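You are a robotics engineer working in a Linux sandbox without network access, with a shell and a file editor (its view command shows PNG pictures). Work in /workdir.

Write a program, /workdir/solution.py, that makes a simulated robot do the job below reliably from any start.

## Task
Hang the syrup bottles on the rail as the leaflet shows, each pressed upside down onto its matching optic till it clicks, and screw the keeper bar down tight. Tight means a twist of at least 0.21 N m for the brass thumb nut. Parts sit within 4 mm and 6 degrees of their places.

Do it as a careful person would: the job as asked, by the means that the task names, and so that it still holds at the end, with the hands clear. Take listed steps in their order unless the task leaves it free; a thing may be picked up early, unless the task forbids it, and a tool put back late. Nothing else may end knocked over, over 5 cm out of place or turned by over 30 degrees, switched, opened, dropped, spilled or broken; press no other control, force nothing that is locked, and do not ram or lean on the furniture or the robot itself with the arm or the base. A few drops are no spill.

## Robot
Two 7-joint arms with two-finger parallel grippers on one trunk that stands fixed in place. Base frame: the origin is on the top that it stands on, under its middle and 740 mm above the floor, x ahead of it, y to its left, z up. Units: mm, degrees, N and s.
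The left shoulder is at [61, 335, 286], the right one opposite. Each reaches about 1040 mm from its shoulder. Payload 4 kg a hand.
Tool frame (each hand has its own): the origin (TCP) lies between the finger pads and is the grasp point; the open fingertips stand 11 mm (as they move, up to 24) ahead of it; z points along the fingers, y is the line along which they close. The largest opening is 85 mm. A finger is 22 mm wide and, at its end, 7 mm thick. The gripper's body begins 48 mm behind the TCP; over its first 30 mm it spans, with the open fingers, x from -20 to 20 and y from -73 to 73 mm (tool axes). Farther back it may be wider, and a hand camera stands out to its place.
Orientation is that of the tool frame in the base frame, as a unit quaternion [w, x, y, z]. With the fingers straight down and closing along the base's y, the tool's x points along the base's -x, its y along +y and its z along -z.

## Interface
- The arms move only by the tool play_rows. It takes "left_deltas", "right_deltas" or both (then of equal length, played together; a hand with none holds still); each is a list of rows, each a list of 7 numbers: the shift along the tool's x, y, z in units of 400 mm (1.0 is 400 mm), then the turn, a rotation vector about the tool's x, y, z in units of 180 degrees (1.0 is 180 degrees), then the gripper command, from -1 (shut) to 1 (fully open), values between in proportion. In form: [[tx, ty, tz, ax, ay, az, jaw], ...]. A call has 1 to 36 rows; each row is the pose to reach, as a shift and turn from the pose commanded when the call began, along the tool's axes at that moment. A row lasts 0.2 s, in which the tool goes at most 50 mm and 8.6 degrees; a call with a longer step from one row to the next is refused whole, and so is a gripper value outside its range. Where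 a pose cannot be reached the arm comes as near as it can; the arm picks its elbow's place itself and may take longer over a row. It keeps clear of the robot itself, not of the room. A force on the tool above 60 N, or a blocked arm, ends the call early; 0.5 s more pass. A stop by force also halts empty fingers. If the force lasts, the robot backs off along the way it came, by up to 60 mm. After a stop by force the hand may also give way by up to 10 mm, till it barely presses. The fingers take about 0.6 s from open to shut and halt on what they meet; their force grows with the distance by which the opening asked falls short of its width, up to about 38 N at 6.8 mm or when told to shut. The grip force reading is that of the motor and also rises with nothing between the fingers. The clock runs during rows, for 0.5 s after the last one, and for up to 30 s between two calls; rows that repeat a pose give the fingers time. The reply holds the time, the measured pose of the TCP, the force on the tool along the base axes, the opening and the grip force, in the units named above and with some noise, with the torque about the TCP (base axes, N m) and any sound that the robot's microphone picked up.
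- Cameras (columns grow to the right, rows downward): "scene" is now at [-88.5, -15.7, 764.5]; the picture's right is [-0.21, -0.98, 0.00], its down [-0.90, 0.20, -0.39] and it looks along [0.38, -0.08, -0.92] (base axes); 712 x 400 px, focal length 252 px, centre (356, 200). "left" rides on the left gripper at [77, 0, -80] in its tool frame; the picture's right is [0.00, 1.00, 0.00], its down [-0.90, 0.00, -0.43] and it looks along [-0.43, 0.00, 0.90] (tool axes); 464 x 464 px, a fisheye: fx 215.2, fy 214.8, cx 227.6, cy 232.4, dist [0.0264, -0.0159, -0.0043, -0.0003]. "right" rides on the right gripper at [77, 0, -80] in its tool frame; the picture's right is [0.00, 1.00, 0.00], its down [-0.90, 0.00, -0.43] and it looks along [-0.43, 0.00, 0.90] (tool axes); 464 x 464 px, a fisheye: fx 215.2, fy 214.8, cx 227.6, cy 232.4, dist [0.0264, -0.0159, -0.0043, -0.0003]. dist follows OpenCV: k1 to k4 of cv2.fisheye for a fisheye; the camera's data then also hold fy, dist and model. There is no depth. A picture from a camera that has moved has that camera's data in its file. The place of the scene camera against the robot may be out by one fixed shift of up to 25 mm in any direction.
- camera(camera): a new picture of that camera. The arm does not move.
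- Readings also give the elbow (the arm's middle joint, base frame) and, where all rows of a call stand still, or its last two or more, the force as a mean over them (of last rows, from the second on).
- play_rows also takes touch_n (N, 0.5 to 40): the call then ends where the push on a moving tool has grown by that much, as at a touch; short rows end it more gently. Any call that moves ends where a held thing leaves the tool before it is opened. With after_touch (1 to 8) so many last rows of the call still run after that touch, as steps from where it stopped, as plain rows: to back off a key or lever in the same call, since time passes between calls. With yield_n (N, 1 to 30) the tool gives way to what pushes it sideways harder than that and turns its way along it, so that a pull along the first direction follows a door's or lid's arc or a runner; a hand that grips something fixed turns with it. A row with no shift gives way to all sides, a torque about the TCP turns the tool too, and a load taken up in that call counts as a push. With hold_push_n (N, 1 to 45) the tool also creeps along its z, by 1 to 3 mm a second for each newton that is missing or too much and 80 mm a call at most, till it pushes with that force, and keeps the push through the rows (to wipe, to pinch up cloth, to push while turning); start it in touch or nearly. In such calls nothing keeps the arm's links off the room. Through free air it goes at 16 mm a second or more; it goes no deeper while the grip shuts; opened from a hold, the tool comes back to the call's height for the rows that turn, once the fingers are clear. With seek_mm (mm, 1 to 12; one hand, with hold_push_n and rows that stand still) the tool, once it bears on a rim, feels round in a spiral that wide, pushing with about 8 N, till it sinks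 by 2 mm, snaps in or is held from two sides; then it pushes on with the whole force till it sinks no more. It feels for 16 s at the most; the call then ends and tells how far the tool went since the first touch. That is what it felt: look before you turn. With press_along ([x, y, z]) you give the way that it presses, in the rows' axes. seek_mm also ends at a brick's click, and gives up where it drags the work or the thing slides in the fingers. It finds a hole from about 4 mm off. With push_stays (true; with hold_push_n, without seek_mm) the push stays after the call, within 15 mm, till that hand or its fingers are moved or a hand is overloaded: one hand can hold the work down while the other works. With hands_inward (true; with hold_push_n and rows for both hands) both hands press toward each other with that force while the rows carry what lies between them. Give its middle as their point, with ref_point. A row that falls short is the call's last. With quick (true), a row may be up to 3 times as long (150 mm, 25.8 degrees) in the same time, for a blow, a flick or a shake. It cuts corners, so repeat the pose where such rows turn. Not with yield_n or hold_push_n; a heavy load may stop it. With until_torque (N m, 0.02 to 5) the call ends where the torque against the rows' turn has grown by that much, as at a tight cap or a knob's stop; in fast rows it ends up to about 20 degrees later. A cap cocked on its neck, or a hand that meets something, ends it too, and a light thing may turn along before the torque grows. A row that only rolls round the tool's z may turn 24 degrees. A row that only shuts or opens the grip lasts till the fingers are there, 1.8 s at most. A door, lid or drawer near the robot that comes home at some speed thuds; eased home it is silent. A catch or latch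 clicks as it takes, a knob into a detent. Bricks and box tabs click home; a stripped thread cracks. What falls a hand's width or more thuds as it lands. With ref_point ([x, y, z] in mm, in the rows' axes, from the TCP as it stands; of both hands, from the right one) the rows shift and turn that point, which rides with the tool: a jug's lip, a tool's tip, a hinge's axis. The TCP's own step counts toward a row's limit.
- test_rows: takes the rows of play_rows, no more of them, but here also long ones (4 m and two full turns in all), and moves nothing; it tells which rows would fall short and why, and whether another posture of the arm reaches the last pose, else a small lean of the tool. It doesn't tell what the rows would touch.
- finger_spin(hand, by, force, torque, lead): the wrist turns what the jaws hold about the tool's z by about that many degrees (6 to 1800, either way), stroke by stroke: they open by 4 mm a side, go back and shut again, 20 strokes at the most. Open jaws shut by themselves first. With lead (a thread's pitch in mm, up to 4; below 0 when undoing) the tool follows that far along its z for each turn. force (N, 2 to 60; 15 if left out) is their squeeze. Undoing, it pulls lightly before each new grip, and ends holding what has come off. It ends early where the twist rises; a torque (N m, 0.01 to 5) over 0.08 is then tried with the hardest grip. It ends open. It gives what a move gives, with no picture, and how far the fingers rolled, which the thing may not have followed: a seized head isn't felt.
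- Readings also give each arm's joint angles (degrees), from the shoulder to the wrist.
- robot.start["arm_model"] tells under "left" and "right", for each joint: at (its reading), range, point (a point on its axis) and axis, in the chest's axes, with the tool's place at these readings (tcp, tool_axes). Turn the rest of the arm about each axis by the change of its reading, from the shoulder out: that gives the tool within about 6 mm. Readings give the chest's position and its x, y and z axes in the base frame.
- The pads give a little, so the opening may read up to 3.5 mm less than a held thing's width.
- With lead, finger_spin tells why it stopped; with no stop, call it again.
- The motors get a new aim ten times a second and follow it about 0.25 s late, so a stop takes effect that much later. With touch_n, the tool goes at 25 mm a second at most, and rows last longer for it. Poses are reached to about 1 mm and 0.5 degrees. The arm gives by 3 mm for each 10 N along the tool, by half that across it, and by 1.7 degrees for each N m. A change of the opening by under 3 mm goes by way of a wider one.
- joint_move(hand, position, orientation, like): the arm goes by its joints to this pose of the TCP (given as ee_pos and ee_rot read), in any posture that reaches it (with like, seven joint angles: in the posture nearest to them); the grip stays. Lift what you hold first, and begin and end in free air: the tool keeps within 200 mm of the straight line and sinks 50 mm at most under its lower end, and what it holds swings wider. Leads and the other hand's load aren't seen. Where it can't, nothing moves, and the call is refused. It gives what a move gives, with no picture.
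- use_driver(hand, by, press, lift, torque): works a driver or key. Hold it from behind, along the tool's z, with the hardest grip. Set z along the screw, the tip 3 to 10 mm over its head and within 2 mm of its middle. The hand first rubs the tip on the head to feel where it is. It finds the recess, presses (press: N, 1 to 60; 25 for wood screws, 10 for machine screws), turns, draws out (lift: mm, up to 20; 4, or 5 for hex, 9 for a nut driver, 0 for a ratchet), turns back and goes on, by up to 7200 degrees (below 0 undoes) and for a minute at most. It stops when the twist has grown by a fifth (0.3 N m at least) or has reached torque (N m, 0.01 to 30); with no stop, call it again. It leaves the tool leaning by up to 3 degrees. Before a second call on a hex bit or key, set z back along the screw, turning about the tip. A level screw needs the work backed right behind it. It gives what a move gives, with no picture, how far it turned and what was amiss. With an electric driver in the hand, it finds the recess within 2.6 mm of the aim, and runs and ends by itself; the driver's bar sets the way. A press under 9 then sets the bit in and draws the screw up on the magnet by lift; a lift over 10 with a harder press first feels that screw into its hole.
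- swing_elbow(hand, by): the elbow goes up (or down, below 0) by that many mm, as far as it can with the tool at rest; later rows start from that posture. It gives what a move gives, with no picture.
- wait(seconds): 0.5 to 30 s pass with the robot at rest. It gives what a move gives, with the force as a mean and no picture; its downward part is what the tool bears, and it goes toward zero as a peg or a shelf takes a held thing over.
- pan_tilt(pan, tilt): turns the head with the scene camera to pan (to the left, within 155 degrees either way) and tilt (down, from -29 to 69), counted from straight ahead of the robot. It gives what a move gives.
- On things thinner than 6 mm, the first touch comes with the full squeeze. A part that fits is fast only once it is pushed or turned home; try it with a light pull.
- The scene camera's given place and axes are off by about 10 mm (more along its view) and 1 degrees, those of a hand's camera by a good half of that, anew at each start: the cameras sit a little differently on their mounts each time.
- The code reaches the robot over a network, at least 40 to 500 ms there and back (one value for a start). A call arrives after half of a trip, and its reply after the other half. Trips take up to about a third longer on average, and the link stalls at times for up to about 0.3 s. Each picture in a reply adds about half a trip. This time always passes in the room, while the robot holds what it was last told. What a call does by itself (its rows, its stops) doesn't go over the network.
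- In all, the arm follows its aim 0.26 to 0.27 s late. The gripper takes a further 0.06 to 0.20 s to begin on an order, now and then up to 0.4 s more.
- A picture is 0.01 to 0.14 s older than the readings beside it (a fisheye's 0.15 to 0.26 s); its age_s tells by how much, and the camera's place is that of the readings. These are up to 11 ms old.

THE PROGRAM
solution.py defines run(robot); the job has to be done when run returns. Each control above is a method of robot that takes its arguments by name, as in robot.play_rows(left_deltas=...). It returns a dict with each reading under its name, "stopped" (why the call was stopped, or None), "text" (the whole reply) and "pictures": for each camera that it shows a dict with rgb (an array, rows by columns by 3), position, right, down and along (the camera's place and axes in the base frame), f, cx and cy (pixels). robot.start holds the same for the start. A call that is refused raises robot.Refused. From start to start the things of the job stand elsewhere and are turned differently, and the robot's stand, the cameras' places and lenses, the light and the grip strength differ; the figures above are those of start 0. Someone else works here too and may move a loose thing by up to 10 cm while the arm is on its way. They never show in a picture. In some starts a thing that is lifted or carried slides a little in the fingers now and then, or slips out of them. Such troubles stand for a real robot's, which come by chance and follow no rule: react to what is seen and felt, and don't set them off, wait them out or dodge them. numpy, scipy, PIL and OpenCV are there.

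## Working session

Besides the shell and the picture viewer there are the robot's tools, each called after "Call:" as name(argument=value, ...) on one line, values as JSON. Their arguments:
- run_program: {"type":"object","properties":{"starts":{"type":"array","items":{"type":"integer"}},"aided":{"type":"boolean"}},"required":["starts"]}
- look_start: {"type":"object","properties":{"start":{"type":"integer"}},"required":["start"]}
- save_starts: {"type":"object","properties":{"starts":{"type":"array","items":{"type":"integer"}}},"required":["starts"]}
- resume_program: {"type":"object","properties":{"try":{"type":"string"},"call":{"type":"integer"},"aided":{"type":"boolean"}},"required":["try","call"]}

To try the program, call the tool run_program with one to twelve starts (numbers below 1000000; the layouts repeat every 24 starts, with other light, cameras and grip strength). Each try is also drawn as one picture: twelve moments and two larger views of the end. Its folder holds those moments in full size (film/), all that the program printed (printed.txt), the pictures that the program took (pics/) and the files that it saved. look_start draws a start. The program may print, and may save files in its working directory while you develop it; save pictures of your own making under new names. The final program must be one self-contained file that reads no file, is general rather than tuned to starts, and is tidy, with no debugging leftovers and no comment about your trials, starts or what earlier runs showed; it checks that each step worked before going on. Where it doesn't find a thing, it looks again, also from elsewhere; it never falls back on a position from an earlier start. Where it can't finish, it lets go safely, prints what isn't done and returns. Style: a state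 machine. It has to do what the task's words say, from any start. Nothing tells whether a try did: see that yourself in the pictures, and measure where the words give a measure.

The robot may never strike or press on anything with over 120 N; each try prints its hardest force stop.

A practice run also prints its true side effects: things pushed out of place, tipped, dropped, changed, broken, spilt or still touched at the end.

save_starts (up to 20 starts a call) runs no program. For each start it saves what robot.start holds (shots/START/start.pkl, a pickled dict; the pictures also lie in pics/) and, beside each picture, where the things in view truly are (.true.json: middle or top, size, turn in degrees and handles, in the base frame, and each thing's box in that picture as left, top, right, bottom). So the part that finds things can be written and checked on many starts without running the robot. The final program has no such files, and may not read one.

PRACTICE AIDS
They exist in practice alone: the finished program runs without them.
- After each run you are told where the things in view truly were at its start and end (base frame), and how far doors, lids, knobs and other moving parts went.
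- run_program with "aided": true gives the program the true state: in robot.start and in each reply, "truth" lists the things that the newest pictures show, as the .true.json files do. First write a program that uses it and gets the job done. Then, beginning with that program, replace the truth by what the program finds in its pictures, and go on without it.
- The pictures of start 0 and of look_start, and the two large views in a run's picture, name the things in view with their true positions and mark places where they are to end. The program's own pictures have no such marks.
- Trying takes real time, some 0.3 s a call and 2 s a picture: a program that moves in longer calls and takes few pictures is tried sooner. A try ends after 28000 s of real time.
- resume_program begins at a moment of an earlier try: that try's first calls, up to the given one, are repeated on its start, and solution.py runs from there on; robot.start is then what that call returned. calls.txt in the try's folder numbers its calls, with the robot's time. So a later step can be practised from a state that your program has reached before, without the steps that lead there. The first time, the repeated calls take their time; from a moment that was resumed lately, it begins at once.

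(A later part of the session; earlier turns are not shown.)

Call:
run_program(starts=[96,97,98,99,100,101,102,103])

```text
start 96: the program ran to its end; ended at 1749 s after 685 calls; force stops 0; side effects: none; picture: runs/032_start96/film.png
truly, at the start (base frame, mm): rail bracket middle [246.0, -11.0, 21.0], turned 49.0 degrees; red optic middle [60.0, -439.0, 52.0], turned -72.0 degrees; rail bracket middle [359.0, -473.0, 21.0], turned -17.0 degrees; yellow optic middle [238.0, -279.0, 52.0], turned -122.0 degrees; rail bracket middle [11.0, -229.0, 21.0], turned -31.0 degrees; green optic middle [297.0, -400.0, 52.0], turned -175.0 degrees; spacer sleeve middle [396.0, 17.0, 23.0], turned -89.0 degrees; spacer sleeve middle [298.0, 242.0, 23.0], turned -108.0 degrees; keeper bar middle [339.0, -95.0, 16.0], turned 92.0 degrees; red syrup bottle middle [197.0, 312.0, 75.0], turned -127.0 degrees; yellow syrup bottle middle [240.0, 95.0, 75.0], turned -71.0 degrees; green syrup bottle middle [216.0, 202.0, 75.0], turned -112.0 degrees; brass thumb nut middle [21.0, 151.0, 9.0], turned 150.0 degrees; brass thumb nut middle [234.0, -138.0, 9.0], turned 43.0 degrees
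truly, at the end (base frame, mm): rail bracket middle [107.0, -3.0, 67.0], turned 90.0 degrees; red optic middle [143.0, -178.0, 72.0], turned 90.0 degrees; rail bracket middle [107.0, -178.0, 67.0], turned 90.0 degrees; yellow optic middle [143.0, -90.0, 72.0], turned 90.0 degrees; rail bracket middle [107.0, -90.0, 67.0], turned 90.0 degrees; green optic middle [143.0, -3.0, 72.0], turned 90.0 degrees; spacer sleeve middle [150.0, -245.0, 231.0], turned -90.0 degrees; spacer sleeve middle [150.0, 65.0, 231.0], turned -109.0 degrees; keeper bar middle [150.0, -90.0, 258.0], turned 90.0 degrees; red syrup bottle middle [157.0, -178.0, 175.0], turned 92.0 degrees; yellow syrup bottle middle [157.0, -90.0, 175.0], turned 89.0 degrees; green syrup bottle middle [157.0, -3.0, 175.0], turned 91.0 degrees; brass thumb nut middle [150.0, -245.0, 271.0], turned 25.0 degrees; brass thumb nut middle [150.0, 65.0, 271.0], turned 18.0 degrees; leaflet middle [-129.0, -462.0, 133.0], turned 91.0 degrees
The bracket is not where it was.
Done: the bottles hang, and both nuts are tight.

start 97: the program ran to its end; ended at 1927 s after 857 calls; force stops 0; side effects: none; picture: runs/032_start97/film.png
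truly, at the start (base frame, mm): rail bracket middle [167.0, -548.0, 21.0], turned -133.0 degrees; red optic middle [293.0, -640.0, 52.0], turned -89.0 degrees; rail bracket middle [279.0, -195.0, 21.0], turned -74.0 degrees; yellow optic middle [297.0, -426.0, 52.0], turned -92.0 degrees; rail bracket middle [345.0, -238.0, 21.0], turned -26.0 degrees; green optic middle [391.0, -507.0, 52.0], turned 29.0 degrees; spacer sleeve middle [368.0, 53.0, 23.0], turned -40.0 degrees; spacer sleeve middle [435.0, 107.0, 23.0], turned 157.0 degrees; keeper bar middle [423.0, -211.0, 16.0], turned 87.0 degrees; red syrup bottle middle [183.0, 176.0, 75.0], turned -115.0 degrees; yellow syrup bottle middle [287.0, 39.0, 75.0], turned -115.0 degrees; green syrup bottle middle [141.0, 40.0, 75.0], turned -113.0 degrees; brass thumb nut middle [306.0, -42.0, 9.0], turned 35.0 degrees; brass thumb nut middle [60.0, -133.0, 9.0], turned 161.0 degrees
truly, at the end (base frame, mm): rail bracket middle [157.0, -152.0, 67.0], turned 90.0 degrees; red optic middle [193.0, -328.0, 72.0], turned 90.0 degrees; rail bracket middle [157.0, -328.0, 67.0], turned 90.0 degrees; yellow optic middle [193.0, -241.0, 72.0], turned 90.0 degrees; rail bracket middle [157.0, -241.0, 67.0], turned 90.0 degrees; green optic middle [193.0, -152.0, 72.0], turned 90.0 degrees; spacer sleeve middle [201.0, -395.0, 231.0], turned -119.0 degrees; spacer sleeve middle [200.0, -85.0, 231.0], turned 127.0 degrees; keeper bar middle [201.0, -240.0, 258.0], turned 90.0 degrees; red syrup bottle middle [207.0, -328.0, 175.0], turned 86.0 degrees; yellow syrup bottle middle [207.0, -241.0, 175.0], turned 90.0 degrees; green syrup bottle middle [207.0, -152.0, 175.0], turned 91.0 degrees; brass thumb nut middle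 [200.0, -395.0, 271.0], turned -122.0 degrees; brass thumb nut middle [200.0, -85.0, 271.0], turned 174.0 degrees; leaflet middle [-82.0, -605.0, 133.0], turned 97.0 degrees
Trouble: the right arm was stopped: stopped (right hand): the held thing left the tool; the commanded pose is now the measured one.
The bracket has left the fingers.
Trouble: the bracket did not come to stand on the table.
Trouble: the left hand's load has shifted.
The green bottle has left the fingers.
Trouble: the right arm was stopped: stopped (right hand): the held thing left the tool; the commanded pose is now the measured one.
The nut has left the fingers.
Done: the bottles hang, and both nuts are tight.

start 98: the program ran to its end; ended at 1515 s after 630 calls; force stops 0; side effects: none; picture: runs/032_start98/film.png
truly, at the start (base frame, mm): rail bracket middle [254.0, -657.0, 21.0], turned 61.0 degrees; red optic middle [368.0, -622.0, 52.0], turned 97.0 degrees; rail bracket middle [263.0, -185.0, 21.0], turned -87.0 degrees; yellow optic middle [241.0, -467.0, 52.0], turned -49.0 degrees; rail bracket middle [332.0, -141.0, 21.0], turned -163.0 degrees; green optic middle [286.0, -566.0, 52.0], turned 98.0 degrees; spacer sleeve middle [270.0, -122.0, 23.0], turned -156.0 degrees; spacer sleeve middle [291.0, 107.0, 23.0], turned -127.0 degrees; keeper bar middle [397.0, -284.0, 16.0], turned 93.0 degrees; red syrup bottle middle [258.0, 168.0, 75.0], turned -88.0 degrees; yellow syrup bottle middle [333.0, -39.0, 75.0], turned -88.0 degrees; green syrup bottle middle [241.0, 4.0, 75.0], turned -121.0 degrees; brass thumb nut middle [286.0, -292.0, 9.0], turned -143.0 degrees; brass thumb nut middle [353.0, 51.0, 9.0], turned -170.0 degrees
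truly, at the end (base frame, mm): rail bracket middle [157.0, -329.0, 67.0], turned 90.0 degrees; red optic middle [193.0, -329.0, 72.0], turned 90.0 degrees; rail bracket middle [157.0, -153.0, 67.0], turned 90.0 degrees; yellow optic middle [193.0, -240.0, 72.0], turned 90.0 degrees; rail bracket middle [157.0, -240.0, 67.0], turned 90.0 degrees; green optic middle [193.0, -153.0, 72.0], turned 90.0 degrees; spacer sleeve middle [201.0, -85.0, 231.0], turned -155.0 degrees; spacer sleeve middle [200.0, -395.0, 231.0], turned 144.0 degrees; keeper bar middle [200.0, -241.0, 258.0], turned 90.0 degrees; red syrup bottle middle [207.0, -329.0, 175.0], turned 89.0 degrees; yellow syrup bottle middle [207.0, -240.0, 175.0], turned 90.0 degrees; green syrup bottle middle [207.0, -152.0, 175.0], turned 90.0 degrees; brass thumb nut middle [200.0, -85.0, 271.0], turned 116.0 degrees; brass thumb nut middle [200.0, -395.0, 271.0], turned 49.0 degrees; leaflet middle [-28.0, -629.0, 133.0], turned 84.0 degrees
Done: the bottles hang, and both nuts are tight.

start 99: the program ran to its end; ended at 1486 s after 634 calls; force stops 0; side effects: none; picture: runs/032_start99/film.png
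truly, at the start (base frame, mm): rail bracket middle [306.0, -395.0, 21.0], turned 75.0 degrees; red optic middle [388.0, -532.0, 52.0], turned -45.0 degrees; rail bracket middle [112.0, -568.0, 21.0], turned -152.0 degrees; yellow optic middle [259.0, -472.0, 52.0], turned 66.0 degrees; rail bracket middle [128.0, -497.0, 21.0], turned -34.0 degrees; green optic middle [264.0, -307.0, 52.0], turned 140.0 degrees; spacer sleeve middle [303.0, -212.0, 23.0], turned -57.0 degrees; spacer sleeve middle [325.0, 157.0, 23.0], turned -157.0 degrees; keeper bar middle [374.0, -269.0, 16.0], turned 89.0 degrees; red syrup bottle middle [193.0, 199.0, 75.0], turned -125.0 degrees; yellow syrup bottle middle [317.0, -41.0, 75.0], turned -78.0 degrees; green syrup bottle middle [178.0, 77.0, 75.0], turned -91.0 degrees; brass thumb nut middle [408.0, 119.0, 9.0], turned -34.0 degrees; brass thumb nut middle [399.0, -57.0, 9.0], turned -70.0 degrees
truly, at the end (base frame, mm): rail bracket middle [157.0, -328.0, 67.0], turned 90.0 degrees; red optic middle [193.0, -328.0, 72.0], turned 90.0 degrees; rail bracket middle [157.0, -152.0, 67.0], turned 90.0 degrees; yellow optic middle [193.0, -241.0, 72.0], turned 90.0 degrees; rail bracket middle [157.0, -241.0, 67.0], turned 90.0 degrees; green optic middle [193.0, -152.0, 72.0], turned 90.0 degrees; spacer sleeve middle [201.0, -85.0, 231.0], turned -57.0 degrees; spacer sleeve middle [201.0, -395.0, 231.0], turned 113.0 degrees; keeper bar middle [200.0, -241.0, 258.0], turned 90.0 degrees; red syrup bottle middle [207.0, -328.0, 175.0], turned 89.0 degrees; yellow syrup bottle middle [207.0, -241.0, 175.0], turned 90.0 degrees; green syrup bottle middle [207.0, -152.0, 175.0], turned 89.0 degrees; brass thumb nut middle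 [200.0, -85.0, 271.0], turned -161.0 degrees; brass thumb nut middle [200.0, -395.0, 271.0], turned 180.0 degrees; leaflet middle [-71.0, -635.0, 133.0], turned 97.0 degrees
Done: the bottles hang, and both nuts are tight.

start 100: the program ran to its end; ended at 1816 s after 786 calls; force stops 0; side effects: none; picture: runs/032_start100/film.png
truly, at the start (base frame, mm): rail bracket middle [348.0, -428.0, 21.0], turned -131.0 degrees; red optic middle [278.0, -355.0, 52.0], turned 9.0 degrees; rail bracket middle [367.0, -353.0, 21.0], turned -109.0 degrees; yellow optic middle [151.0, -597.0, 52.0], turned -100.0 degrees; rail bracket middle [240.0, -28.0, 21.0], turned -130.0 degrees; green optic middle [167.0, -370.0, 52.0], turned 72.0 degrees; spacer sleeve middle [266.0, 57.0, 23.0], turned -52.0 degrees; spacer sleeve middle [46.0, 233.0, 23.0], turned 46.0 degrees; keeper bar middle [390.0, -85.0, 11.0], turned 90.0 degrees; red syrup bottle middle [279.0, 297.0, 75.0], turned -112.0 degrees; yellow syrup bottle middle [334.0, 190.0, 75.0], turned -78.0 degrees; green syrup bottle middle [25.0, 157.0, 75.0], turned -111.0 degrees; brass thumb nut middle [294.0, -120.0, 9.0], turned 21.0 degrees; brass thumb nut middle [260.0, 207.0, 9.0], turned -100.0 degrees
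truly, at the end (base frame, mm): rail bracket middle [107.0, -179.0, 67.0], turned 90.0 degrees; red optic middle [143.0, -179.0, 72.0], turned 90.0 degrees; rail bracket middle [107.0, -90.0, 67.0], turned 90.0 degrees; yellow optic middle [143.0, -91.0, 72.0], turned 90.0 degrees; rail bracket middle [107.0, -2.0, 67.0], turned 90.0 degrees; green optic middle [143.0, -2.0, 72.0], turned 90.0 degrees; spacer sleeve middle [150.0, -245.0, 231.0], turned -54.0 degrees; spacer sleeve middle [150.0, 65.0, 231.0], turned 16.0 degrees; keeper bar middle [150.0, -89.0, 258.0], turned 90.0 degrees; red syrup bottle middle [157.0, -179.0, 175.0], turned 90.0 degrees; yellow syrup bottle middle [157.0, -90.0, 175.0], turned 89.0 degrees; green syrup bottle middle [157.0, -1.0, 175.0], turned 90.0 degrees; brass thumb nut middle [150.0, -245.0, 271.0], turned -42.0 degrees; brass thumb nut middle [150.0, 65.0, 271.0], turned -111.0 degrees; leaflet middle [-98.0, -405.0, 133.0], turned 90.0 degrees
Trouble: the red bottle has slid in the fingers.
Trouble: the right hand was stopped: stopped in row 1 (right hand): the arm was blocked (upper arm on something outside); the commanded pose is now the measured one.
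Done: the bottles hang, and both nuts are tight.

start 101: the program ran to its end; ended at 1549 s after 623 calls; force stops 0; side effects: none; picture: runs/032_start101/film.png
truly, at the start (base frame, mm): rail bracket middle [275.0, -408.0, 21.0], turned -102.0 degrees; red optic middle [338.0, -693.0, 52.0], turned -98.0 degrees; rail bracket middle [415.0, -499.0, 21.0], turned -52.0 degrees; yellow optic middle [183.0, -585.0, 52.0], turned -44.0 degrees; rail bracket middle [213.0, -474.0, 21.0], turned 98.0 degrees; green optic middle [320.0, -519.0, 52.0], turned 175.0 degrees; spacer sleeve middle [275.0, -195.0, 23.0], turned 148.0 degrees; spacer sleeve middle [196.0, -33.0, 23.0], turned -41.0 degrees; keeper bar middle [400.0, -240.0, 16.0], turned 90.0 degrees; red syrup bottle middle [337.0, 140.0, 75.0], turned -60.0 degrees; yellow syrup bottle middle [289.0, -52.0, 75.0], turned -60.0 degrees; green syrup bottle middle [127.0, 62.0, 75.0], turned -96.0 degrees; brass thumb nut middle [449.0, -231.0, 9.0], turned 114.0 degrees; brass thumb nut middle [338.0, -262.0, 9.0], turned 17.0 degrees
truly, at the end (base frame, mm): rail bracket middle [157.0, -153.0, 67.0], turned 90.0 degrees; red optic middle [193.0, -328.0, 72.0], turned 90.0 degrees; rail bracket middle [157.0, -328.0, 67.0], turned 90.0 degrees; yellow optic middle [193.0, -240.0, 72.0], turned 90.0 degrees; rail bracket middle [157.0, -240.0, 67.0], turned 90.0 degrees; green optic middle [193.0, -153.0, 72.0], turned 90.0 degrees; spacer sleeve middle [201.0, -394.0, 231.0], turned 148.0 degrees; spacer sleeve middle [201.0, -84.0, 231.0], turned -71.0 degrees; keeper bar middle [201.0, -239.0, 258.0], turned 90.0 degrees; red syrup bottle middle [207.0, -328.0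, 175.0], turned 90.0 degrees; yellow syrup bottle middle [207.0, -240.0, 175.0], turned 90.0 degrees; green syrup bottle middle [207.0, -153.0, 175.0], turned 90.0 degrees; brass thumb nut middle [200.0, -395.0, 271.0], turned 14.0 degrees; brass thumb nut middle [200.0, -85.0, 271.0], turned -3.0 degrees; leaflet middle [-44.0, -607.0, 133.0], turned 95.0 degrees
Done: the bottles hang, and both nuts are tight.

start 102: the program ran to its end; ended at 1598 s after 661 calls; force stops 0; side effects: none; picture: runs/032_start102/film.png
truly, at the start (base frame, mm): rail bracket middle [292.0, -302.0, 21.0], turned 173.0 degrees; red optic middle [229.0, -672.0, 52.0], turned 178.0 degrees; rail bracket middle [379.0, -472.0, 21.0], turned -52.0 degrees; yellow optic middle [253.0, -580.0, 52.0], turned -94.0 degrees; rail bracket middle [233.0, 45.0, 21.0], turned 151.0 degrees; green optic middle [300.0, -456.0, 52.0], turned 34.0 degrees; spacer sleeve middle [259.0, -134.0, 23.0], turned -39.0 degrees; spacer sleeve middle [330.0, -380.0, 23.0], turned -95.0 degrees; keeper bar middle [417.0, -247.0, 16.0], turned 88.0 degrees; red syrup bottle middle [321.0, 130.0, 75.0], turned -74.0 degrees; yellow syrup bottle middle [382.0, -16.0, 75.0], turned -68.0 degrees; green syrup bottle middle [165.0, 43.0, 75.0], turned -86.0 degrees; brass thumb nut middle [248.0, 125.0, 9.0], turned 74.0 degrees; brass thumb nut middle [313.0, -184.0, 9.0], turned 113.0 degrees
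truly, at the end (base frame, mm): rail bracket middle [157.0, -329.0, 67.0], turned 90.0 degrees; red optic middle [193.0, -329.0, 72.0], turned 90.0 degrees; rail bracket middle [157.0, -153.0, 67.0], turned 90.0 degrees; yellow optic middle [193.0, -241.0, 72.0], turned 90.0 degrees; rail bracket middle [157.0, -241.0, 67.0], turned 90.0 degrees; green optic middle [193.0, -153.0, 72.0], turned 90.0 degrees; spacer sleeve middle [201.0, -85.0, 231.0], turned -40.0 degrees; spacer sleeve middle [200.0, -394.0, 231.0], turned -125.0 degrees; keeper bar middle [200.0, -239.0, 258.0], turned 90.0 degrees; red syrup bottle middle [207.0, -329.0, 175.0], turned 91.0 degrees; yellow syrup bottle middle [207.0, -241.0, 175.0], turned 90.0 degrees; green syrup bottle middle [207.0, -152.0, 175.0], turned 89.0 degrees; brass thumb nut middle [200.0, -395.0, 271.0], turned 51.0 degrees; brass thumb nut middle [200.0, -85.0, 271.0], turned 35.0 degrees; leaflet middle [46.0, -636.0, 133.0], turned 78.0 degrees
Done: the bottles hang, and both nuts are tight.

start 103: the program ran to its end; ended at 1626 s after 699 calls; force stops 0; side effects: none; picture: runs/032_start103/film.png
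truly, at the start (base frame, mm): rail bracket middle [414.0, -603.0, 21.0], turned 176.0 degrees; red optic middle [129.0, -635.0, 52.0], turned -134.0 degrees; rail bracket middle [324.0, -534.0, 21.0], turned -156.0 degrees; yellow optic middle [173.0, -543.0, 52.0], turned -153.0 degrees; rail bracket middle [324.0, -271.0, 21.0], turned -3.0 degrees; green optic middle [263.0, -417.0, 52.0], turned -106.0 degrees; spacer sleeve middle [346.0, -406.0, 23.0], turned -104.0 degrees; spacer sleeve middle [324.0, -350.0, 23.0], turned 149.0 degrees; keeper bar middle [400.0, -240.0, 16.0], turned 90.0 degrees; red syrup bottle middle [284.0, 183.0, 75.0], turned -95.0 degrees; yellow syrup bottle middle [302.0, -104.0, 75.0], turned -128.0 degrees; green syrup bottle middle [145.0, -10.0, 75.0], turned -90.0 degrees; brass thumb nut middle [358.0, -2.0, 9.0], turned -77.0 degrees; brass thumb nut middle [396.0, 125.0, 9.0], turned 172.0 degrees
truly, at the end (base frame, mm): rail bracket middle [157.0, -329.0, 67.0], turned 90.0 degrees; red optic middle [193.0, -329.0, 72.0], turned 90.0 degrees; rail bracket middle [157.0, -153.0, 67.0], turned 90.0 degrees; yellow optic middle [193.0, -241.0, 72.0], turned 90.0 degrees; rail bracket middle [157.0, -241.0, 67.0], turned 90.0 degrees; green optic middle [193.0, -153.0, 72.0], turned 90.0 degrees; spacer sleeve middle [200.0, -395.0, 231.0], turned -74.0 degrees; spacer sleeve middle [200.0, -85.0, 231.0], turned 59.0 degrees; keeper bar middle [200.0, -240.0, 258.0], turned 90.0 degrees; red syrup bottle middle [207.0, -329.0, 175.0], turned 92.0 degrees; yellow syrup bottle middle [207.0, -241.0, 175.0], turned 90.0 degrees; green syrup bottle middle [207.0, -153.0, 175.0], turned 90.0 degrees; brass thumb nut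 middle [200.0, -395.0, 271.0], turned 143.0 degrees; brass thumb nut middle [200.0, -85.0, 271.0], turned 106.0 degrees; leaflet middle [-66.0, -646.0, 133.0], turned 95.0 degrees
The bracket is not where it was.
Done: the bottles hang, and both nuts are tight.
```

```bash
cd /workdir; cp -r src src_032; for r in runs/032_*; do echo "$r clicks=$(grep -c -i 'heard.*\(click\|snap\)' $r/log.txt) torque=$(grep -c 'torque asked' $r/log.txt) $(grep 'wall=' $r/log.txt | sed -n '1p;$p' | tr '\n' ' ')"; done; grep -n -B14 -A22 "blocked" runs/032_start100/log.txt | cut -c1-260 | head -70
```

```text
runs/032_start100 clicks=3 torque=2 survey #0 t=0 cpu=0 wall=32:44 finish #781 t=1809 cpu=183 wall=25:50 
runs/032_start101 clicks=3 torque=2 survey #0 t=0 cpu=0 wall=32:51 finish #620 t=1539 cpu=95 wall=17:52 
runs/032_start102 clicks=3 torque=2 survey #0 t=0 cpu=0 wall=32:39 finish #658 t=1588 cpu=97 wall=19:24 
runs/032_start103 clicks=3 torque=2 survey #0 t=0 cpu=1 wall=31:06 finish #695 t=1616 cpu=110 wall=20:14 
runs/032_start96 clicks=3 torque=2 survey #0 t=0 cpu=0 wall=30:58 finish #678 t=1740 cpu=135 wall=22:41 
runs/032_start97 clicks=3 torque=2 survey #0 t=0 cpu=1 wall=31:14 finish #853 t=1918 cpu=151 wall=26:28 
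runs/032_start98 clicks=3 torque=2 survey #0 t=0 cpu=1 wall=32:30 finish #627 t=1506 cpu=101 wall=16:44 
runs/032_start99 clicks=3 torque=2 survey #0 t=0 cpu=0 wall=30:52 finish #631 t=1477 cpu=100 wall=17:53 
280-inspect #294 t=579 cpu=104 wall=53:15
281-   seated 0.75
282-search #294 t=579 cpu=104 wall=53:15
283-   label red bottle -182.3 0.00
284-   find red bottle 0.67 [217.  284.8  24.5] z [-10.    0.2  -0.7]
285-   #298 pic right
286-   label red bottle 88.9 2.11
287-   find red bottle 0.67 [291.2 260.1  28.8] z [ 0.5 10.  -0.4]
288-search #298 t=590 cpu=109 wall=53:34
289-choose #298 t=590 cpu=109 wall=53:34
290-approach #298 t=590 cpu=109 wall=53:34 red bottle right None z [-0.7  9.9 -1. ]
291-   #303 pic right
292-   follow_part red bottle 0.71 change [-0.4 -3.7 -1.4  5.2 -1.5 -0.1]
293-reach #303 t=602 cpu=110 wall=53:52
294:   #304 play_rows {} pos [294.4 282.5  81.8] F [-0.6  0.3  0.1] w 69.3 | stopped in row 1 (right hand): the arm was blocked (upper arm on something outside); the commanded pose is now the measured one | the right upper arm leant on something, up to 49 N / 
295:PRINT Trouble: the right hand was stopped: stopped in row 1 (right hand): the arm was blocked (upper arm on something outside); the commanded pose is now the measured one.
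296-recover #304 t=604 cpu=110 wall=53:54
297:   #305 play_rows {'touch_n': 8} pos [294.1 287.3 102.4] F [-0.1  0.2 -1.2] w 69.3 | stopped in row 3 (right hand): the arm was blocked (upper arm on something outside); the commanded pose is now the measured one | the right upper arm leant on something, u
298-search #305 t=605 cpu=110 wall=53:56
299-choose #305 t=605 cpu=110 wall=53:56
300-approach #305 t=605 cpu=112 wall=53:59 red bottle right None z [ 0.9  1.5 -9.8]
301-   #314 pic right
302-   follow_part red bottle 0.72 change [ 0.6 -1.  -0.8 -0.4  0.5 -0.1]
303-reach #314 t=624 cpu=112 wall=54:21
304-   #316 play_rows {'touch_n': 5} pos [290.7 253.3  33.5] F [ 0.   0.9 -0.2] w 61.1 | None | hardest press of base, trunk or arm so far: 59 N / stops so far: 2
305-grasp #316 t=627 cpu=112 wall=54:25
306-carry #318 t=630 cpu=112 wall=54:30
307-   #319 play_rows {'touch_n': 8} pos [289.2 255.4 198.1] F [ 0.3 -0.5 -2.6] w 49.5 | None | hardest press of base, trunk or arm so far: 59 N / stops so far: 2
308-set_down #321 t=639 cpu=113 wall=54:45
309-   #323 pic right
310-   follow_held red bottle 0.61 change [-0.3  0.  -0.3  0.  -0.   0. ]
311-   #324 play_rows {'touch_n': 10} pos [314.6 330.8  68.1] F [-0.9  0.1 -1.7] w 49.5 | None | hardest press of base, trunk or arm so far: 59 N / stops so far: 2
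312-   #325 play_rows {'touch_n': 3} pos [314.4 331.5  34.3] F [ 0.3  0.5 -1.5] w 49.5 | stopped in row 11 (right hand): TOUCH | hardest press of base, trunk or arm so far: 59 N / stops so far: 2
313-release #325 t=644 cpu=113 wall=54:56
314-   #329 pic right
315-settle #329 t=648 cpu=113 wall=55:03
316-search #329 t=648 cpu=113 wall=55:03
317-   label red bottle 57.5 0.76
318-   find red bottle 0.74 [319.3 341.5  24.4] z [5.3 8.5 0.1]
319-   #338 pic left
```

```bash
cd /workdir; cat src/e_arm.py src/f_plan.py src/k_scene.py
```

```text
FULL_OPENING = 85.0


def fingertip(opening):
    """How far the fingertips stand ahead of the TCP at this opening."""
    return float(np.sqrt(57.15 ** 2 - (opening / 2 - 5.5) ** 2) - 33.0)


def gripper(hand, opening):
    """The gripper, as far as it stands in its camera's way."""
    h, t, s = opening / 2, fingertip(opening), Shape()
    for side in (1, -1):
        s.box((-11, 11), (side * h, side * (h + 6.9)), (t - 38, t - 2.5), edges="")
        s.box((-10, 10), (side * (h + 6.9), side * (h + 16)), (t - 50, t - 9), edges="")
        s.box((-19, 19), (side * (h - 6), side * (h + 30)), (t - 80, t - 39), edges="")
        s.box((-20, 20), (side * 8, side * (h + 30)), (-90, t - 59), edges="")
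    s.box((-38, 38), (-45, 45), (-160, -68), edges="")
    return Thing("gripper", s, np.eye(4), hand=hand)


def pads(hand):
    """The edges of the open finger pads that the hand's camera sees."""
    s, tip, root = Shape(1.5), 7.5, -26.9
    for inner, rubber, outer in np.outer((1, -1), (42.9, 44.4, 49.5)):
        for x, y in ((-11, inner), (11, rubber), (11, outer)):
            s.line((x, y, tip - 4), (x, y, root + 4))
        for z in (tip, root):
            s.line((11, rubber, z), (11, outer, z))
        s.line((-8, inner, root + 0.2), (8, inner, root))
    s.corners = s.points
    return Thing("pads", s, np.eye(4), hand=hand)


def tool_balls(opening):
    """Balls (x, y, z, radius) that hold the hand, with a margin that grows away from the fingertips."""
    h, t = opening / 2, fingertip(opening)
    finger = [(x, h + 3.5, t - 4.5, 5) for x in (-7, 0, 7)]
    finger += [(x, h + 7.5, t - z, 9.5) for x in (-3.5, 3.5) for z in (16, 31)]
    finger += [(x, h + 15, t - 53, 16) for x in (-4, 4)]
    finger += [(0, h / 2 + 41, -60, 19), (0, 60, -82, 18), (0, 46, -102, 20), (0, h / 2 + 9, -62, 20)]
    body = [(0, 0, -98, 42), (0, 0, -130, 45), (0, 0, -165, 50), (0, 0, -205, 50), (0, 0, -250, 50),
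            (78, 0, -90, 21), (87, 0, -112, 22), (52, 0, -112, 17), (-40, 0, -92, 27), (-40, 0, -122, 27),
            (52, 22, -180, 34), (52, -22, -180, 34)]
    return np.array(finger + [(x, -y, z, r) for x, y, z, r in finger] + body, float)


class Arm:
    """One arm's joints: where they put the tool and the links, and which readings reach a pose."""

    UPPER, FORE, HAND = 420.8, 314.4, 309.5
    LINK_RADII = np.array([58] * 2 + [56] * 5 + [58] * 2 + [54] * 3 + [50] * 3, float)

    def __init__(self, hand, start):
        model, chest = start["arm_model"][hand], np.array(start["chest position"])
        self.at, self.limits = np.array(model["at"]), np.array(model["range"], float)
        self.points, self.axes = np.array(model["point"]) + chest, unit(model["axis"])
        self.tcp = np.array(model["tcp"]) + chest
        self.tool_axes = Rotation.from_matrix(np.array(model["tool_axes"]).T).as_matrix()
        self.side = 1 if hand == "left" else -1
        self.signs = np.array([-self.side, 1, self.side, 1, self.side, 1, self.side])
        self.shoulder = np.array([*self.points[0, :2], self.points[1, 2]])

    def forward(self, q):
        """Tool poses, and each joint's point and axis, for rows of joint angles."""
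        q = np.atleast_2d(q)
        r, t = np.broadcast_to(np.eye(3), (len(q), 3, 3)), np.zeros((len(q), 3))
        points, axes = np.empty((2, len(q), 7, 3))
        for i in range(7):
            points[:, i], axes[:, i] = r @ self.points[i] + t, r @ self.axes[i]
            r = r @ turn(self.axes[i], q[:, i] - self.at[i])
            t = points[:, i] - r @ self.points[i]
        return pose(r @ self.tcp + t, r @ self.tool_axes), points, axes

    def links(self, q):
        """Tool poses and the centres of the link balls: shoulder, upper arm, elbow, forearm, wrist."""
        tool, p, a = self.forward(q)
        shoulder, elbow, wrist = p[:, 1], p[:, 3], p[:, 5]
        centres = [shoulder + 14 * a[:, 1], shoulder - 14 * a[:, 1]]
        centres += [shoulder + (elbow - shoulder) * s / 6 for s in range(1, 6)]
        centres += [elbow + 14 * a[:, 3], elbow - 14 * a[:, 3]]
        centres += [elbow + (wrist - elbow) * s / 5 for s in range(1, 5)]
        centres += [wrist + 14 * a[:, 5], wrist - 14 * a[:, 5]]
        return tool, np.stack(centres, 1)

    def balls(self, q, opening):
        """Balls (x, y, z, radius) that hold the whole arm in one posture."""
        (tool,), (links,) = self.links(q)
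        own = tool_balls(opening)
        return np.vstack([np.column_stack([links, self.LINK_RADII]), np.column_stack([apply(tool, own[:, :3]), own[:, 3]])])

    def follow(self, goal, q, rounds=8):
        """The postures nearest to q that reach the goal poses, and which of them did."""
        q = np.array(np.atleast_2d(q), float)
        for left in range(rounds, -1, -1):
            tool, points, axes = self.forward(q)
            spin = Rotation.from_matrix(goal[..., :3, :3] @ tool[:, :3, :3].transpose(0, 2, 1)).as_rotvec()
            miss = np.hstack([(goal[..., :3, 3] - tool[:, :3, 3]) / 300, spin])
            worst = np.abs(miss).max(1)
            if not left or worst.max() < 3e-4:
                return q, worst < 2e-3
            j = np.concatenate([np.cross(axes, tool[:, None, :3, 3] - points) / 300, axes], 2)
            step = (j @ np.linalg.solve(j.transpose(0, 2, 1) @ j + 3e-4 * np.eye(6), miss[..., None]))[..., 0]
            q += np.degrees(step * np.minimum(1, 0.4 / (np.abs(step).max(1, keepdims=True) + 1e-9)))

    def room(self, q):
        """Degrees to the nearest joint limit."""
        return np.minimum(q - self.limits[:, 0], self.limits[:, 1] - q).min(-1)

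    def postures(self, goals, swings=np.arange(-100, 101, 20)):
        """Postures for each goal pose over the elbow's swing, with the index of the goal that each one reaches."""
        index = np.repeat(np.arange(len(goals)), len(swings))
        swing = np.radians(np.tile(swings, len(goals)))[:, None]
        wrist = (goals[:, :3, 3] - self.HAND * goals[:, :3, 2] - self.shoulder)[index]
        span, along = norm(wrist)[:, None], unit(wrist)
        cosine = np.clip((self.UPPER ** 2 + span ** 2 - self.FORE ** 2) / (2 * self.UPPER * span), -1, 0.999)
        up = unit(EZ - along * along[:, 2:])
        upper = cosine * along + np.sqrt(1 - cosine ** 2) * (np.cos(swing) * up + np.sin(swing) * np.cross(along, up))

        def aim(v):
            return np.degrees([np.arctan2(v[:, 1], v[:, 0]), np.arccos(np.clip(v[:, 2], -1, 1))])

        a1, a2 = aim(upper)
        frame = turn(EZ, a1) @ turn(EY, a2)
        a3, a4 = aim(np.einsum("nji,nj->ni", frame, unit(wrist - self.UPPER * upper)))
        rest = (frame @ turn(EZ, a3) @ turn(EY, a4)).transpose(0, 2, 1) @ goals[index, :3, :3]
        a = np.column_stack([a1, a2, a3, a4, *aim(rest[:, :, 2]), np.degrees(np.arctan2(-rest[:, 2, 1], rest[:, 2, 0]))])
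        a = np.vstack([a, a * [1, -1, 1, 1, 1, 1, 1] + [180, 0, 180, 0, 0, 0, 0]])
        a = np.vstack([a, a * [1, 1, 1, 1, 1, -1, 1] + [0, 0, 0, 0, 180, 0, 180]])
        q, index = wrap(a * self.signs), np.tile(index, 4)
        keep = (self.room(q) > 0) & (np.tile(span[:, 0], 4) < self.UPPER + self.FORE)
        q, index = q[keep], index[keep]
        if not len(q):
            return q, index
        q, reached = self.follow(goals[index], q, rounds=5)
        return q[reached], index[reached]
MARGIN, SLIDE = 22.0, 40.0


def robot_body():
    """The robot's own fixed parts: the mast between the arms, and the arms' columns."""
    foot = make_solid(((-135, 64), (-33, 33), (0, 128)), ((-215, -45), (-90, 90), (690, 840)),
                      lathes=[([(53, 0), (53, 58)], (-8, 0))])
    pole = make_solid(((-38, 38), (-23, 23), (0, 660)))
    column = make_solid(lathes=[([(48, 0), (48, 205)], (0, 0))])
    return [Thing("robot", foot, np.eye(4)), Thing("robot", pole, pose((0, 0, 100), turn(EY, -14.5))),
            Thing("robot", column, upright(61, 335)), Thing("robot", column, upright(61, -335))]


class Space:
    """The free space for one arm, with its fingers and its load as they are or will be."""

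    def __init__(self, arm, obstacles, other_balls, wall, openings, load=None):
        self.arm, self.obstacles, self.other, self.wall = arm, obstacles, other_balls, wall
        self.hand_balls = np.unique(np.vstack([tool_balls(opening) for opening in openings]), axis=0)
        if load:
            balls = LOAD_BALLS[load.kind]
            balls = np.column_stack([apply(load.at, balls[:, :3]), balls[:, 3]])
            self.hand_balls = np.vstack([self.hand_balls, balls])
            self.load_balls = np.vstack([balls, (0, 0, 0, load.slack)])

    def _gaps(self, centres, radii, cap, floor=0.0):
        flat, r = centres.reshape(-1, 3), np.tile(radii, len(centres))
        low, high = (np.ascontiguousarray(flat.T) + side * (r + cap) for side in (-1, 1))
        gap = np.minimum(flat[:, 2] - floor, flat[:, 0] - self.wall) - r

        def within(hull):
            return np.flatnonzero(((high > hull.min(0)[:, None]) & (low < hull.max(0)[:, None])).all(0))

        for thing in self.obstacles:
            near = within(apply(thing.at, thing.shape.corners))
            if len(near):
                gap[near] = np.minimum(gap[near], thing.shape.distance(apply(inverse(thing.at), flat[near])) - r[near])
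        for balls in np.array_split(self.other, [7, 15]):
            near = within(np.vstack([balls[:, :3] - balls[:, 3:], balls[:, :3] + balls[:, 3:]]))
            if len(near):
                gap[near] = np.minimum(gap[near], (cdist(flat[near], balls[:, :3]) - balls[:, 3]).min(1) - r[near])
        return np.minimum(gap.reshape(centres.shape[:2]).min(1), cap)

    def _column_gaps(self, centres, radii):
        offset = centres - self.arm.shoulder
        offset[..., 2] = np.maximum(offset[..., 2], 0)
        return (norm(offset) - radii - 48).min(1)

    def hand_gap(self, tools, cap=40.0):
        """The least gap of the hand and its load, for each tool pose."""
        centres, radii = apply(tools, self.hand_balls[:, :3]), self.hand_balls[:, 3]
        return np.minimum(self._gaps(centres, radii, cap), self._column_gaps(centres, radii))

    def slide_gap(self, tools):
        """The load's least gap to other things if it should slide down in the fingers, for each tool pose."""
        centres = apply(tools, self.load_balls[:, :3]) - SLIDE * EZ
        return self._gaps(centres, self.load_balls[:, 3], cap=MARGIN + 2, floor=-1.4 * MARGIN)

    def gap(self, q, cap=40.0):
        """The least gap of the whole arm, for each posture."""
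        tools, links = self.arm.links(q)
        radii = self.arm.LINK_RADII
        gap = np.minimum(self.hand_gap(tools, cap), self._gaps(links[:, 2:], radii[2:], cap))
        gap = np.minimum(gap, self._column_gaps(links[:, 10:], radii[10:] - 8))
        own = apply(inverse(tools), links[:, :8]).reshape(-1, 3)
        apart = (cdist(own, self.hand_balls[:, :3]) - self.hand_balls[:, 3]).min(1).reshape(-1, 8) - (radii[:8] - 8)
        return np.minimum(gap, apart.min(1))

    def route(self, start, goal, rng, stand=None):
        """Joint waypoints from start to goal, or None. Given the stand, a load is carried with care, over its table."""
        def margins(q):
            if not stand:
                return self.gap(q)[:, None]
            tools = self.arm.forward(q)[0]
            return np.column_stack([self.gap(q), self.slide_gap(tools), inset(stand, tools[:, :3, 3]) / 4])

        def wanted(q):
            """Full margins, but for the stretches near the ends, which may lie in a tight place."""
            gain = 0.6 * np.maximum(np.abs(q[:, None] - ends).max(2) - 8, 0)[..., None]
            if stand:
                away = cdist(*[self.arm.forward(some)[0][:, :3, 3] for some in (q, ends)])[..., None]
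                gain = np.maximum(gain, 0.25 * (away - 15)) * [1, 1.6, 0.4]
            return np.minimum((at_ends + gain).min(1), MARGIN)

        def passable(a, b):
            share = np.linspace(0, 1, int(np.abs(b - a) @ [10, 12, 8, 8, 4, 5, 2] / 45) + 3)[:, None]
            return all((margins(q) >= wanted(q)).all() for q in (a + (b - a) * share[2::4], a + (b - a) * share))

        def risk(a, b):
            q = a[..., None, :] + (b - a)[..., None, :] * np.linspace(0, 1, 7)[:, None]
            points = self.arm.forward(q.reshape(-1, 7))[0][:, :3, 3].reshape(*q.shape[:-1], 3)
            weight = 1 + points[..., 2] / 100 + 3 * ramp(inset(stand, points), 220, 80)
            lengths = norm(np.diff(points, axis=-2)) + norm(b - a)[..., None] / 5
            return (lengths * (weight[..., 1:] + weight[..., :-1])).sum(-1)

        ends, limits = np.array([start, goal]), self.arm.limits + [6, -6]
        at_ends = margins(ends) - 2
        path = [start, goal] if passable(start, goal) else connect(start, goal, limits, passable, rng)
        return improved(path, risk, limits, passable, rng) if path and stand else path


def connect(start, goal, limits, passable, rng, tries=500):
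    """A way between two postures, from two random trees that grow toward each other; None if they do not meet."""
    low = np.maximum(np.minimum(start, goal) - 45, limits[:, 0])
    high = np.minimum(np.maximum(start, goal) + 45, limits[:, 1])
    trees = [[[start]], [[goal]]]

    def grow(tree, toward, stride):
        branch = tree[norm((np.array([branch[-1] for branch in tree]) - toward) * [1, 1, 1, 1, 0.5, 0.6, 0.3]).argmin()]
        step = toward - branch[-1]
        new = branch[-1] + step * min(1, stride / (np.abs(step).max() + 1e-9))
        if not passable(branch[-1], new):
            return False
        tree.append([*branch, new])
        return True

    for attempt in range(tries):
        one, other = trees[attempt % 2], trees[1 - attempt % 2]
        if grow(one, rng.uniform(low, high), rng.uniform(15, 60)) and grow(other, one[-1][-1], 360):
            return shortened(shortened(trees[0][-1] + trees[1][-1][-2::-1], passable)[::-1], passable)[::-1]
    return None


def shortened(path, passable):
    """A way with its corners cut."""
    path = [p for a, b in zip(path, path[1:]) for p in (a, (a + b) / 2)] + path[-1:]
    kept = [0]
    while kept[-1] < len(path) - 1:
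        i = kept[-1]
        kept.append(next(j for j in range(len(path) - 1, i, -1) if j == i + 1 or passable(path[i], path[j])))
    return [path[i] for i in kept]


def improved(path, cost, limits, passable, rng, sweeps=30):
    """A way whose corners have been nudged so that it costs less."""
    pieces = [np.linspace(a, b, int(norm(b - a) / 60) + 2)[:-1] for a, b in zip(path, path[1:])]
    path = np.vstack([*pieces, path[-1]])
    for size, i in itertools.product(np.geomspace(20, 3, sweeps), range(1, len(path) - 1)):
        before, after = path[i - 1], path[i + 1]
        trials = path[i] + rng.uniform(0, 0.6, (60, 1)) * ((before + after) / 2 - path[i])
        trials = np.vstack([path[i], np.clip(trials + rng.normal(0, size, (60, 7)) * rng.random((60, 1)), *limits.T)])
        costs = cost(before, trials) + cost(trials, after)
        better = np.argsort(costs)[:(costs < costs[0]).sum()]
        for trial in trials[better[::len(better) // 4 + 1]]:
            if passable(before, trial) and passable(trial, after):
                path[i] = trial
                break
    return list(path)


def rate_strokes(space, stations):
    """Rate straight strokes of the tool through the stations, each an array with one pose for each candidate.

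    The work is done at the first station, and the stroke is entered at the second. Returns three arrays,
    over the postures that can do it: the candidate, the merit, and the posture at the entry.
    """
    arm, alive = space.arm, np.arange(len(stations[0]))
    for tools in stations:
        alive = alive[space.hand_gap(tools[alive], cap=1.0) > 0] if len(alive) else alive
    first, index = arm.postures(stations[0][alive]) if len(alive) else (np.zeros((0, 7)), alive)
    index, merit, entry = alive[index], np.full(len(first), 100.0), first
    for number, tools in enumerate(stations):
        if not len(index):
            return index, merit, entry
        q, reached = arm.follow(tools[index], first, rounds=6)
        ease = np.min([arm.room(q) - 3, np.abs(q[:, 5]) - 10, q[:, 3] - 16], axis=0)
        keep = np.flatnonzero(reached & (ease > 0) & (np.abs(q - first).max(1) < 50))
        gap = space.gap(q[keep], cap=12.0) if len(keep) else np.zeros(0)
        keep, gap = keep[gap > 0], gap[gap > 0]
        entry = q if number == 1 else entry
        first, entry, index = first[keep], entry[keep], index[keep]
        merit = np.min([merit[keep], 2 * np.minimum(ease[keep], 15), 18 + gap], axis=0)
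    if len(index):
        elbow = arm.forward(first)[1][:, 3, 2]
        merit = merit - np.maximum(0, 560 - elbow) / 15 - np.maximum(0, np.abs(first[:, 2]) - 100) / 10
    return index, merit, entry
class Slot:
    """A place on the stand, the slot of the part on which it hangs, and the part that sits there."""

    def __init__(self, kind, y, colour=None, below=None):
        self.kind, self.y, self.colour, self.below, self.part = kind, y, colour, below, None

    def __str__(self):
        side = "left" if self.y > 0 else "right" if self.y < 0 else "middle"
        return self.kind if self.kind == "bar" else f"{self.colour or side} {self.kind}"


class Scene:
    """What is known of the table: the stand and its slots, the other fixed things, and the parts."""

    def __init__(self):
        self.stand, self.slots = None, []
        self.fixtures, self.parts = robot_body(), []

    def set_stand(self, stand, order):
        """Take in the stand, with its slots in the leaflet's order."""
        self.stand = stand
        self.fixtures.append(stand)
        brackets = [Slot("bracket", y) for y in order.values()]
        optics = [Slot("optic", bracket.y, colour, bracket) for bracket, colour in zip(brackets, order)]
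        bottles = [Slot("bottle", optic.y, optic.colour, optic) for optic in optics]
        sleeves, nuts = ([Slot(kind, -POST_Y), Slot(kind, POST_Y)] for kind in ("sleeve", "nut"))
        self.slots = brackets + optics + bottles + sleeves + [Slot("bar", 0.0)] + nuts

    @property
    def things(self):
        return self.fixtures + self.parts

    @property
    def loose(self):
        return without(self.parts, *[slot.part for slot in self.slots])

    @property
    def wall(self):
        return self.stand.at[0, 3] + TABLE_BACK if self.stand else -200.0

    @property
    def next_slots(self):
        """The empty slots of the first step that is not done."""
        empty = [slot for slot in self.slots if slot.part is None]
        return [slot for slot in empty if slot.kind == empty[0].kind]

    @property
    def topmost(self):
        """The slots of the last parts that were hung on the rail, one for each place along it."""
        return list({slot.y: slot for slot in self.slots if slot.part and slot.kind in ON_RAIL}.values())

    def around(self, part=None):
        """The things that no hand holds, but for this part."""
        return [thing for thing in without(self.things, part) if not thing.hand]

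    def seat(self, slot, hung=False):
        return self.stand.at @ seat(slot.kind, slot.y, hung)

    def slots_for(self, part):
        return [slot for slot in self.slots if (slot.kind, slot.colour, slot.part) == (part.kind, part.colour, None)]

    def slot_under(self, part):
        """The empty slot on whose seat a loose part stands, if any."""
        for slot in self.slots_for(part):
            off = (part.at - self.seat(slot, hung=True))[:3, 3]
            if norm(off[:2]) < 8 and -5 < off[2] < OVERLAP[part.kind] + 5:
                return slot
        return None

    def rider(self, part):
        """The loose optic that hangs on this part, if any."""
        pocket = apply(part.at, (POCKET_X, 0, BRACKET_TOP))
        optics = [other for other in self.loose if (part.kind, other.kind) == ("bracket", "optic")]
        return next((optic for optic in optics if norm(apply(optic.at, MATES["optic"]) - pocket) < 15), None)

    @property
    def free_ground(self):
        """The cells of the ground grid on which a part can stand and be seen."""
        free = inset(self.stand, GROUND) > 0
        for leaflet in (t for t in self.fixtures if t.kind == "leaflet"):
            x, y, _ = np.moveaxis(apply(inverse(upright(*leaflet.at[:2, 3], 0, yaw_of(leaflet.at))), GROUND), -1, 0)
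            free &= (x > 0) | (np.abs(y) > 215 - 0.4 * x)
        return free
```

View /workdir/runs/032_start100/film.png

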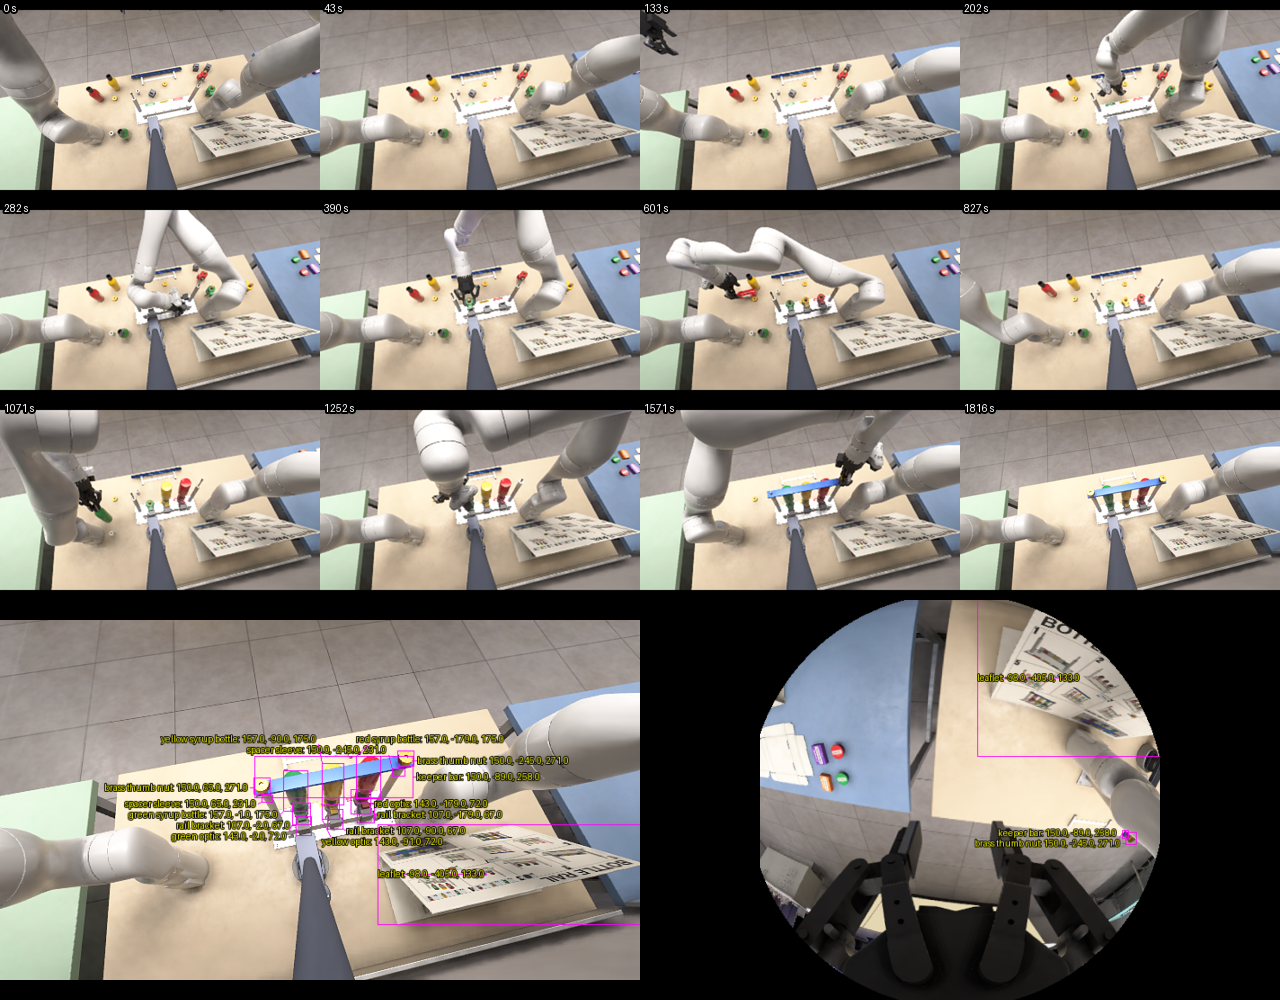

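```bash
cd /workdir; sed -n 235,297p runs/032_start100/log.txt | cut -c1-230; grep -E "^ *(30[0-5])\b" runs/032_start100/calls.txt | cut -c1-400; head -3 runs/032_start100/calls.txt; ls runs/032_start100 | grep -v pkl; grep -l "leant\|hardest press" runs/*/log.txt
```

```text
   #247 play_rows {'hold_push_n': 12} pos [150.4 -89.6  83.1] F [ 7.  -2.5  9.4] w 42.2 | None | 
   proud -0.3 off [0.4 0.8] tool [-0.4  0.8  0.3]
release #247 t=498 cpu=99 wall=50:48
   #251 pic right
inspect #251 t=502 cpu=99 wall=50:57
   seated 0.78
search #251 t=502 cpu=99 wall=50:57
choose #251 t=502 cpu=99 wall=50:57
approach #251 t=502 cpu=102 wall=50:59 red bottle left None z [-3.2 -5.6 -7.7]
   #262 pic left
   follow_part red bottle 0.58 change [ 0.  -0.6  0.  -0.   0.   0. ]
   label red bottle -50.0 0.00
   find red bottle 0.62 [278.9 296.8  76. ] z [ 0.  0. 10.]
reach #262 t=525 cpu=102 wall=51:22
   #264 play_rows {'touch_n': 5} pos [280.8 289.7 145.7] F [-0.7 -0.6  0.4] w 48.8 | None | 
grasp #264 t=528 cpu=102 wall=51:24
carry #266 t=531 cpu=102 wall=51:28
   refused joint_move joint_move was refused: it found no way there; nothing moved [ 98.2 -10.1  97.8 128.3   6.4  64.   27.3] from [ 94.1   6.3  84.3 129.9   7.2  61.9 -21. ]
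set_down #272 t=548 cpu=103 wall=52:09
   #274 pic left
   follow_held red bottle 0.39 change [-11.8   0.   13.7  -0.   -0.   -0. ]
   find_held red bottle 0.59 [-52.7   0.    5.5] z [10.  0. -0.]
PRINT Trouble: the red bottle has slid in the fingers.
recover #274 t=549 cpu=103 wall=52:14
retry #274 t=549 cpu=103 wall=52:14
   #276 pic left
   follow_held red bottle 0.59 change [-0.   0.  -0.2 -0.   0.   0. ]
carry #276 t=550 cpu=104 wall=52:20
set_down #277 t=553 cpu=104 wall=52:27
   #279 pic left
   follow_held red bottle 0.27 change [-7.6 -0.  -0.1  0.  -0.  -0. ]
   #280 play_rows {'touch_n': 10} pos [279.5 284.7 222.4] F [ 0.2  0.  -2.4] w 25.4 | None | 
   #281 play_rows {'touch_n': 3} pos [281.1 284.4 139.6] F [-0.1 -0.6 -2.3] w 25.4 | stopped in row 20 (left hand): TOUCH | 
release #281 t=560 cpu=104 wall=52:46
   #282 play_rows {} pos [281.1 284.5 139.6] F [-0.5  0.2 -0.5] w 47.2 | None | heard: thud
   #285 pic left
settle #285 t=564 cpu=104 wall=52:53
search #285 t=564 cpu=104 wall=52:53
inspect #285 t=564 cpu=104 wall=52:53
   #294 pic right
   seated 0.72
search #294 t=579 cpu=104 wall=53:15
inspect #294 t=579 cpu=104 wall=53:15
   seated 0.77
search #294 t=579 cpu=104 wall=53:15
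inspect #294 t=579 cpu=104 wall=53:15
   seated 0.75
search #294 t=579 cpu=104 wall=53:15
   label red bottle -182.3 0.00
   find red bottle 0.67 [217.  284.8  24.5] z [-10.    0.2  -0.7]
   #298 pic right
   label red bottle 88.9 2.11
   find red bottle 0.67 [291.2 260.1  28.8] z [ 0.5 10.  -0.4]
search #298 t=590 cpu=109 wall=53:34
choose #298 t=590 cpu=109 wall=53:34
approach #298 t=590 cpu=109 wall=53:34 red bottle right None z [-0.7  9.9 -1. ]
   #303 pic right
   follow_part red bottle 0.71 change [-0.4 -3.7 -1.4  5.2 -1.5 -0.1]
reach #303 t=602 cpu=110 wall=53:52
   #304 play_rows {} pos [294.4 282.5  81.8] F [-0.6  0.3  0.1] w 69.3 | stopped in row 1 (right hand): the arm was blocked (upper arm on something outside); the commanded pose is now the measured one | the right upper arm leant o
PRINT Trouble: the right hand was stopped: stopped in row 1 (right hand): the arm was blocked (upper arm on something outside); the commanded pose is now the measured one.
recover #304 t=604 cpu=110 wall=53:54
   #305 play_rows {'touch_n': 8} pos [294.1 287.3 102.4] F [-0.1  0.2 -1.2] w 69.3 | stopped in row 3 (right hand): the arm was blocked (upper arm on something outside); the commanded pose is now the measured one | the right upper
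300 597.4 s joint_move
301 601.0 s joint_move
302 602.1 s wait
303 602.1 s camera
304 603.9 s play_rows
305 605.3 s play_rows
1 2.8 s joint_move
2 5.0 s joint_move
3 7.4 s joint_move
calls.txt
film
film.png
log.txt
pics
printed.txt
solution.py
runs/032_start100/log.txt
runs/032_start96/log.txt
```

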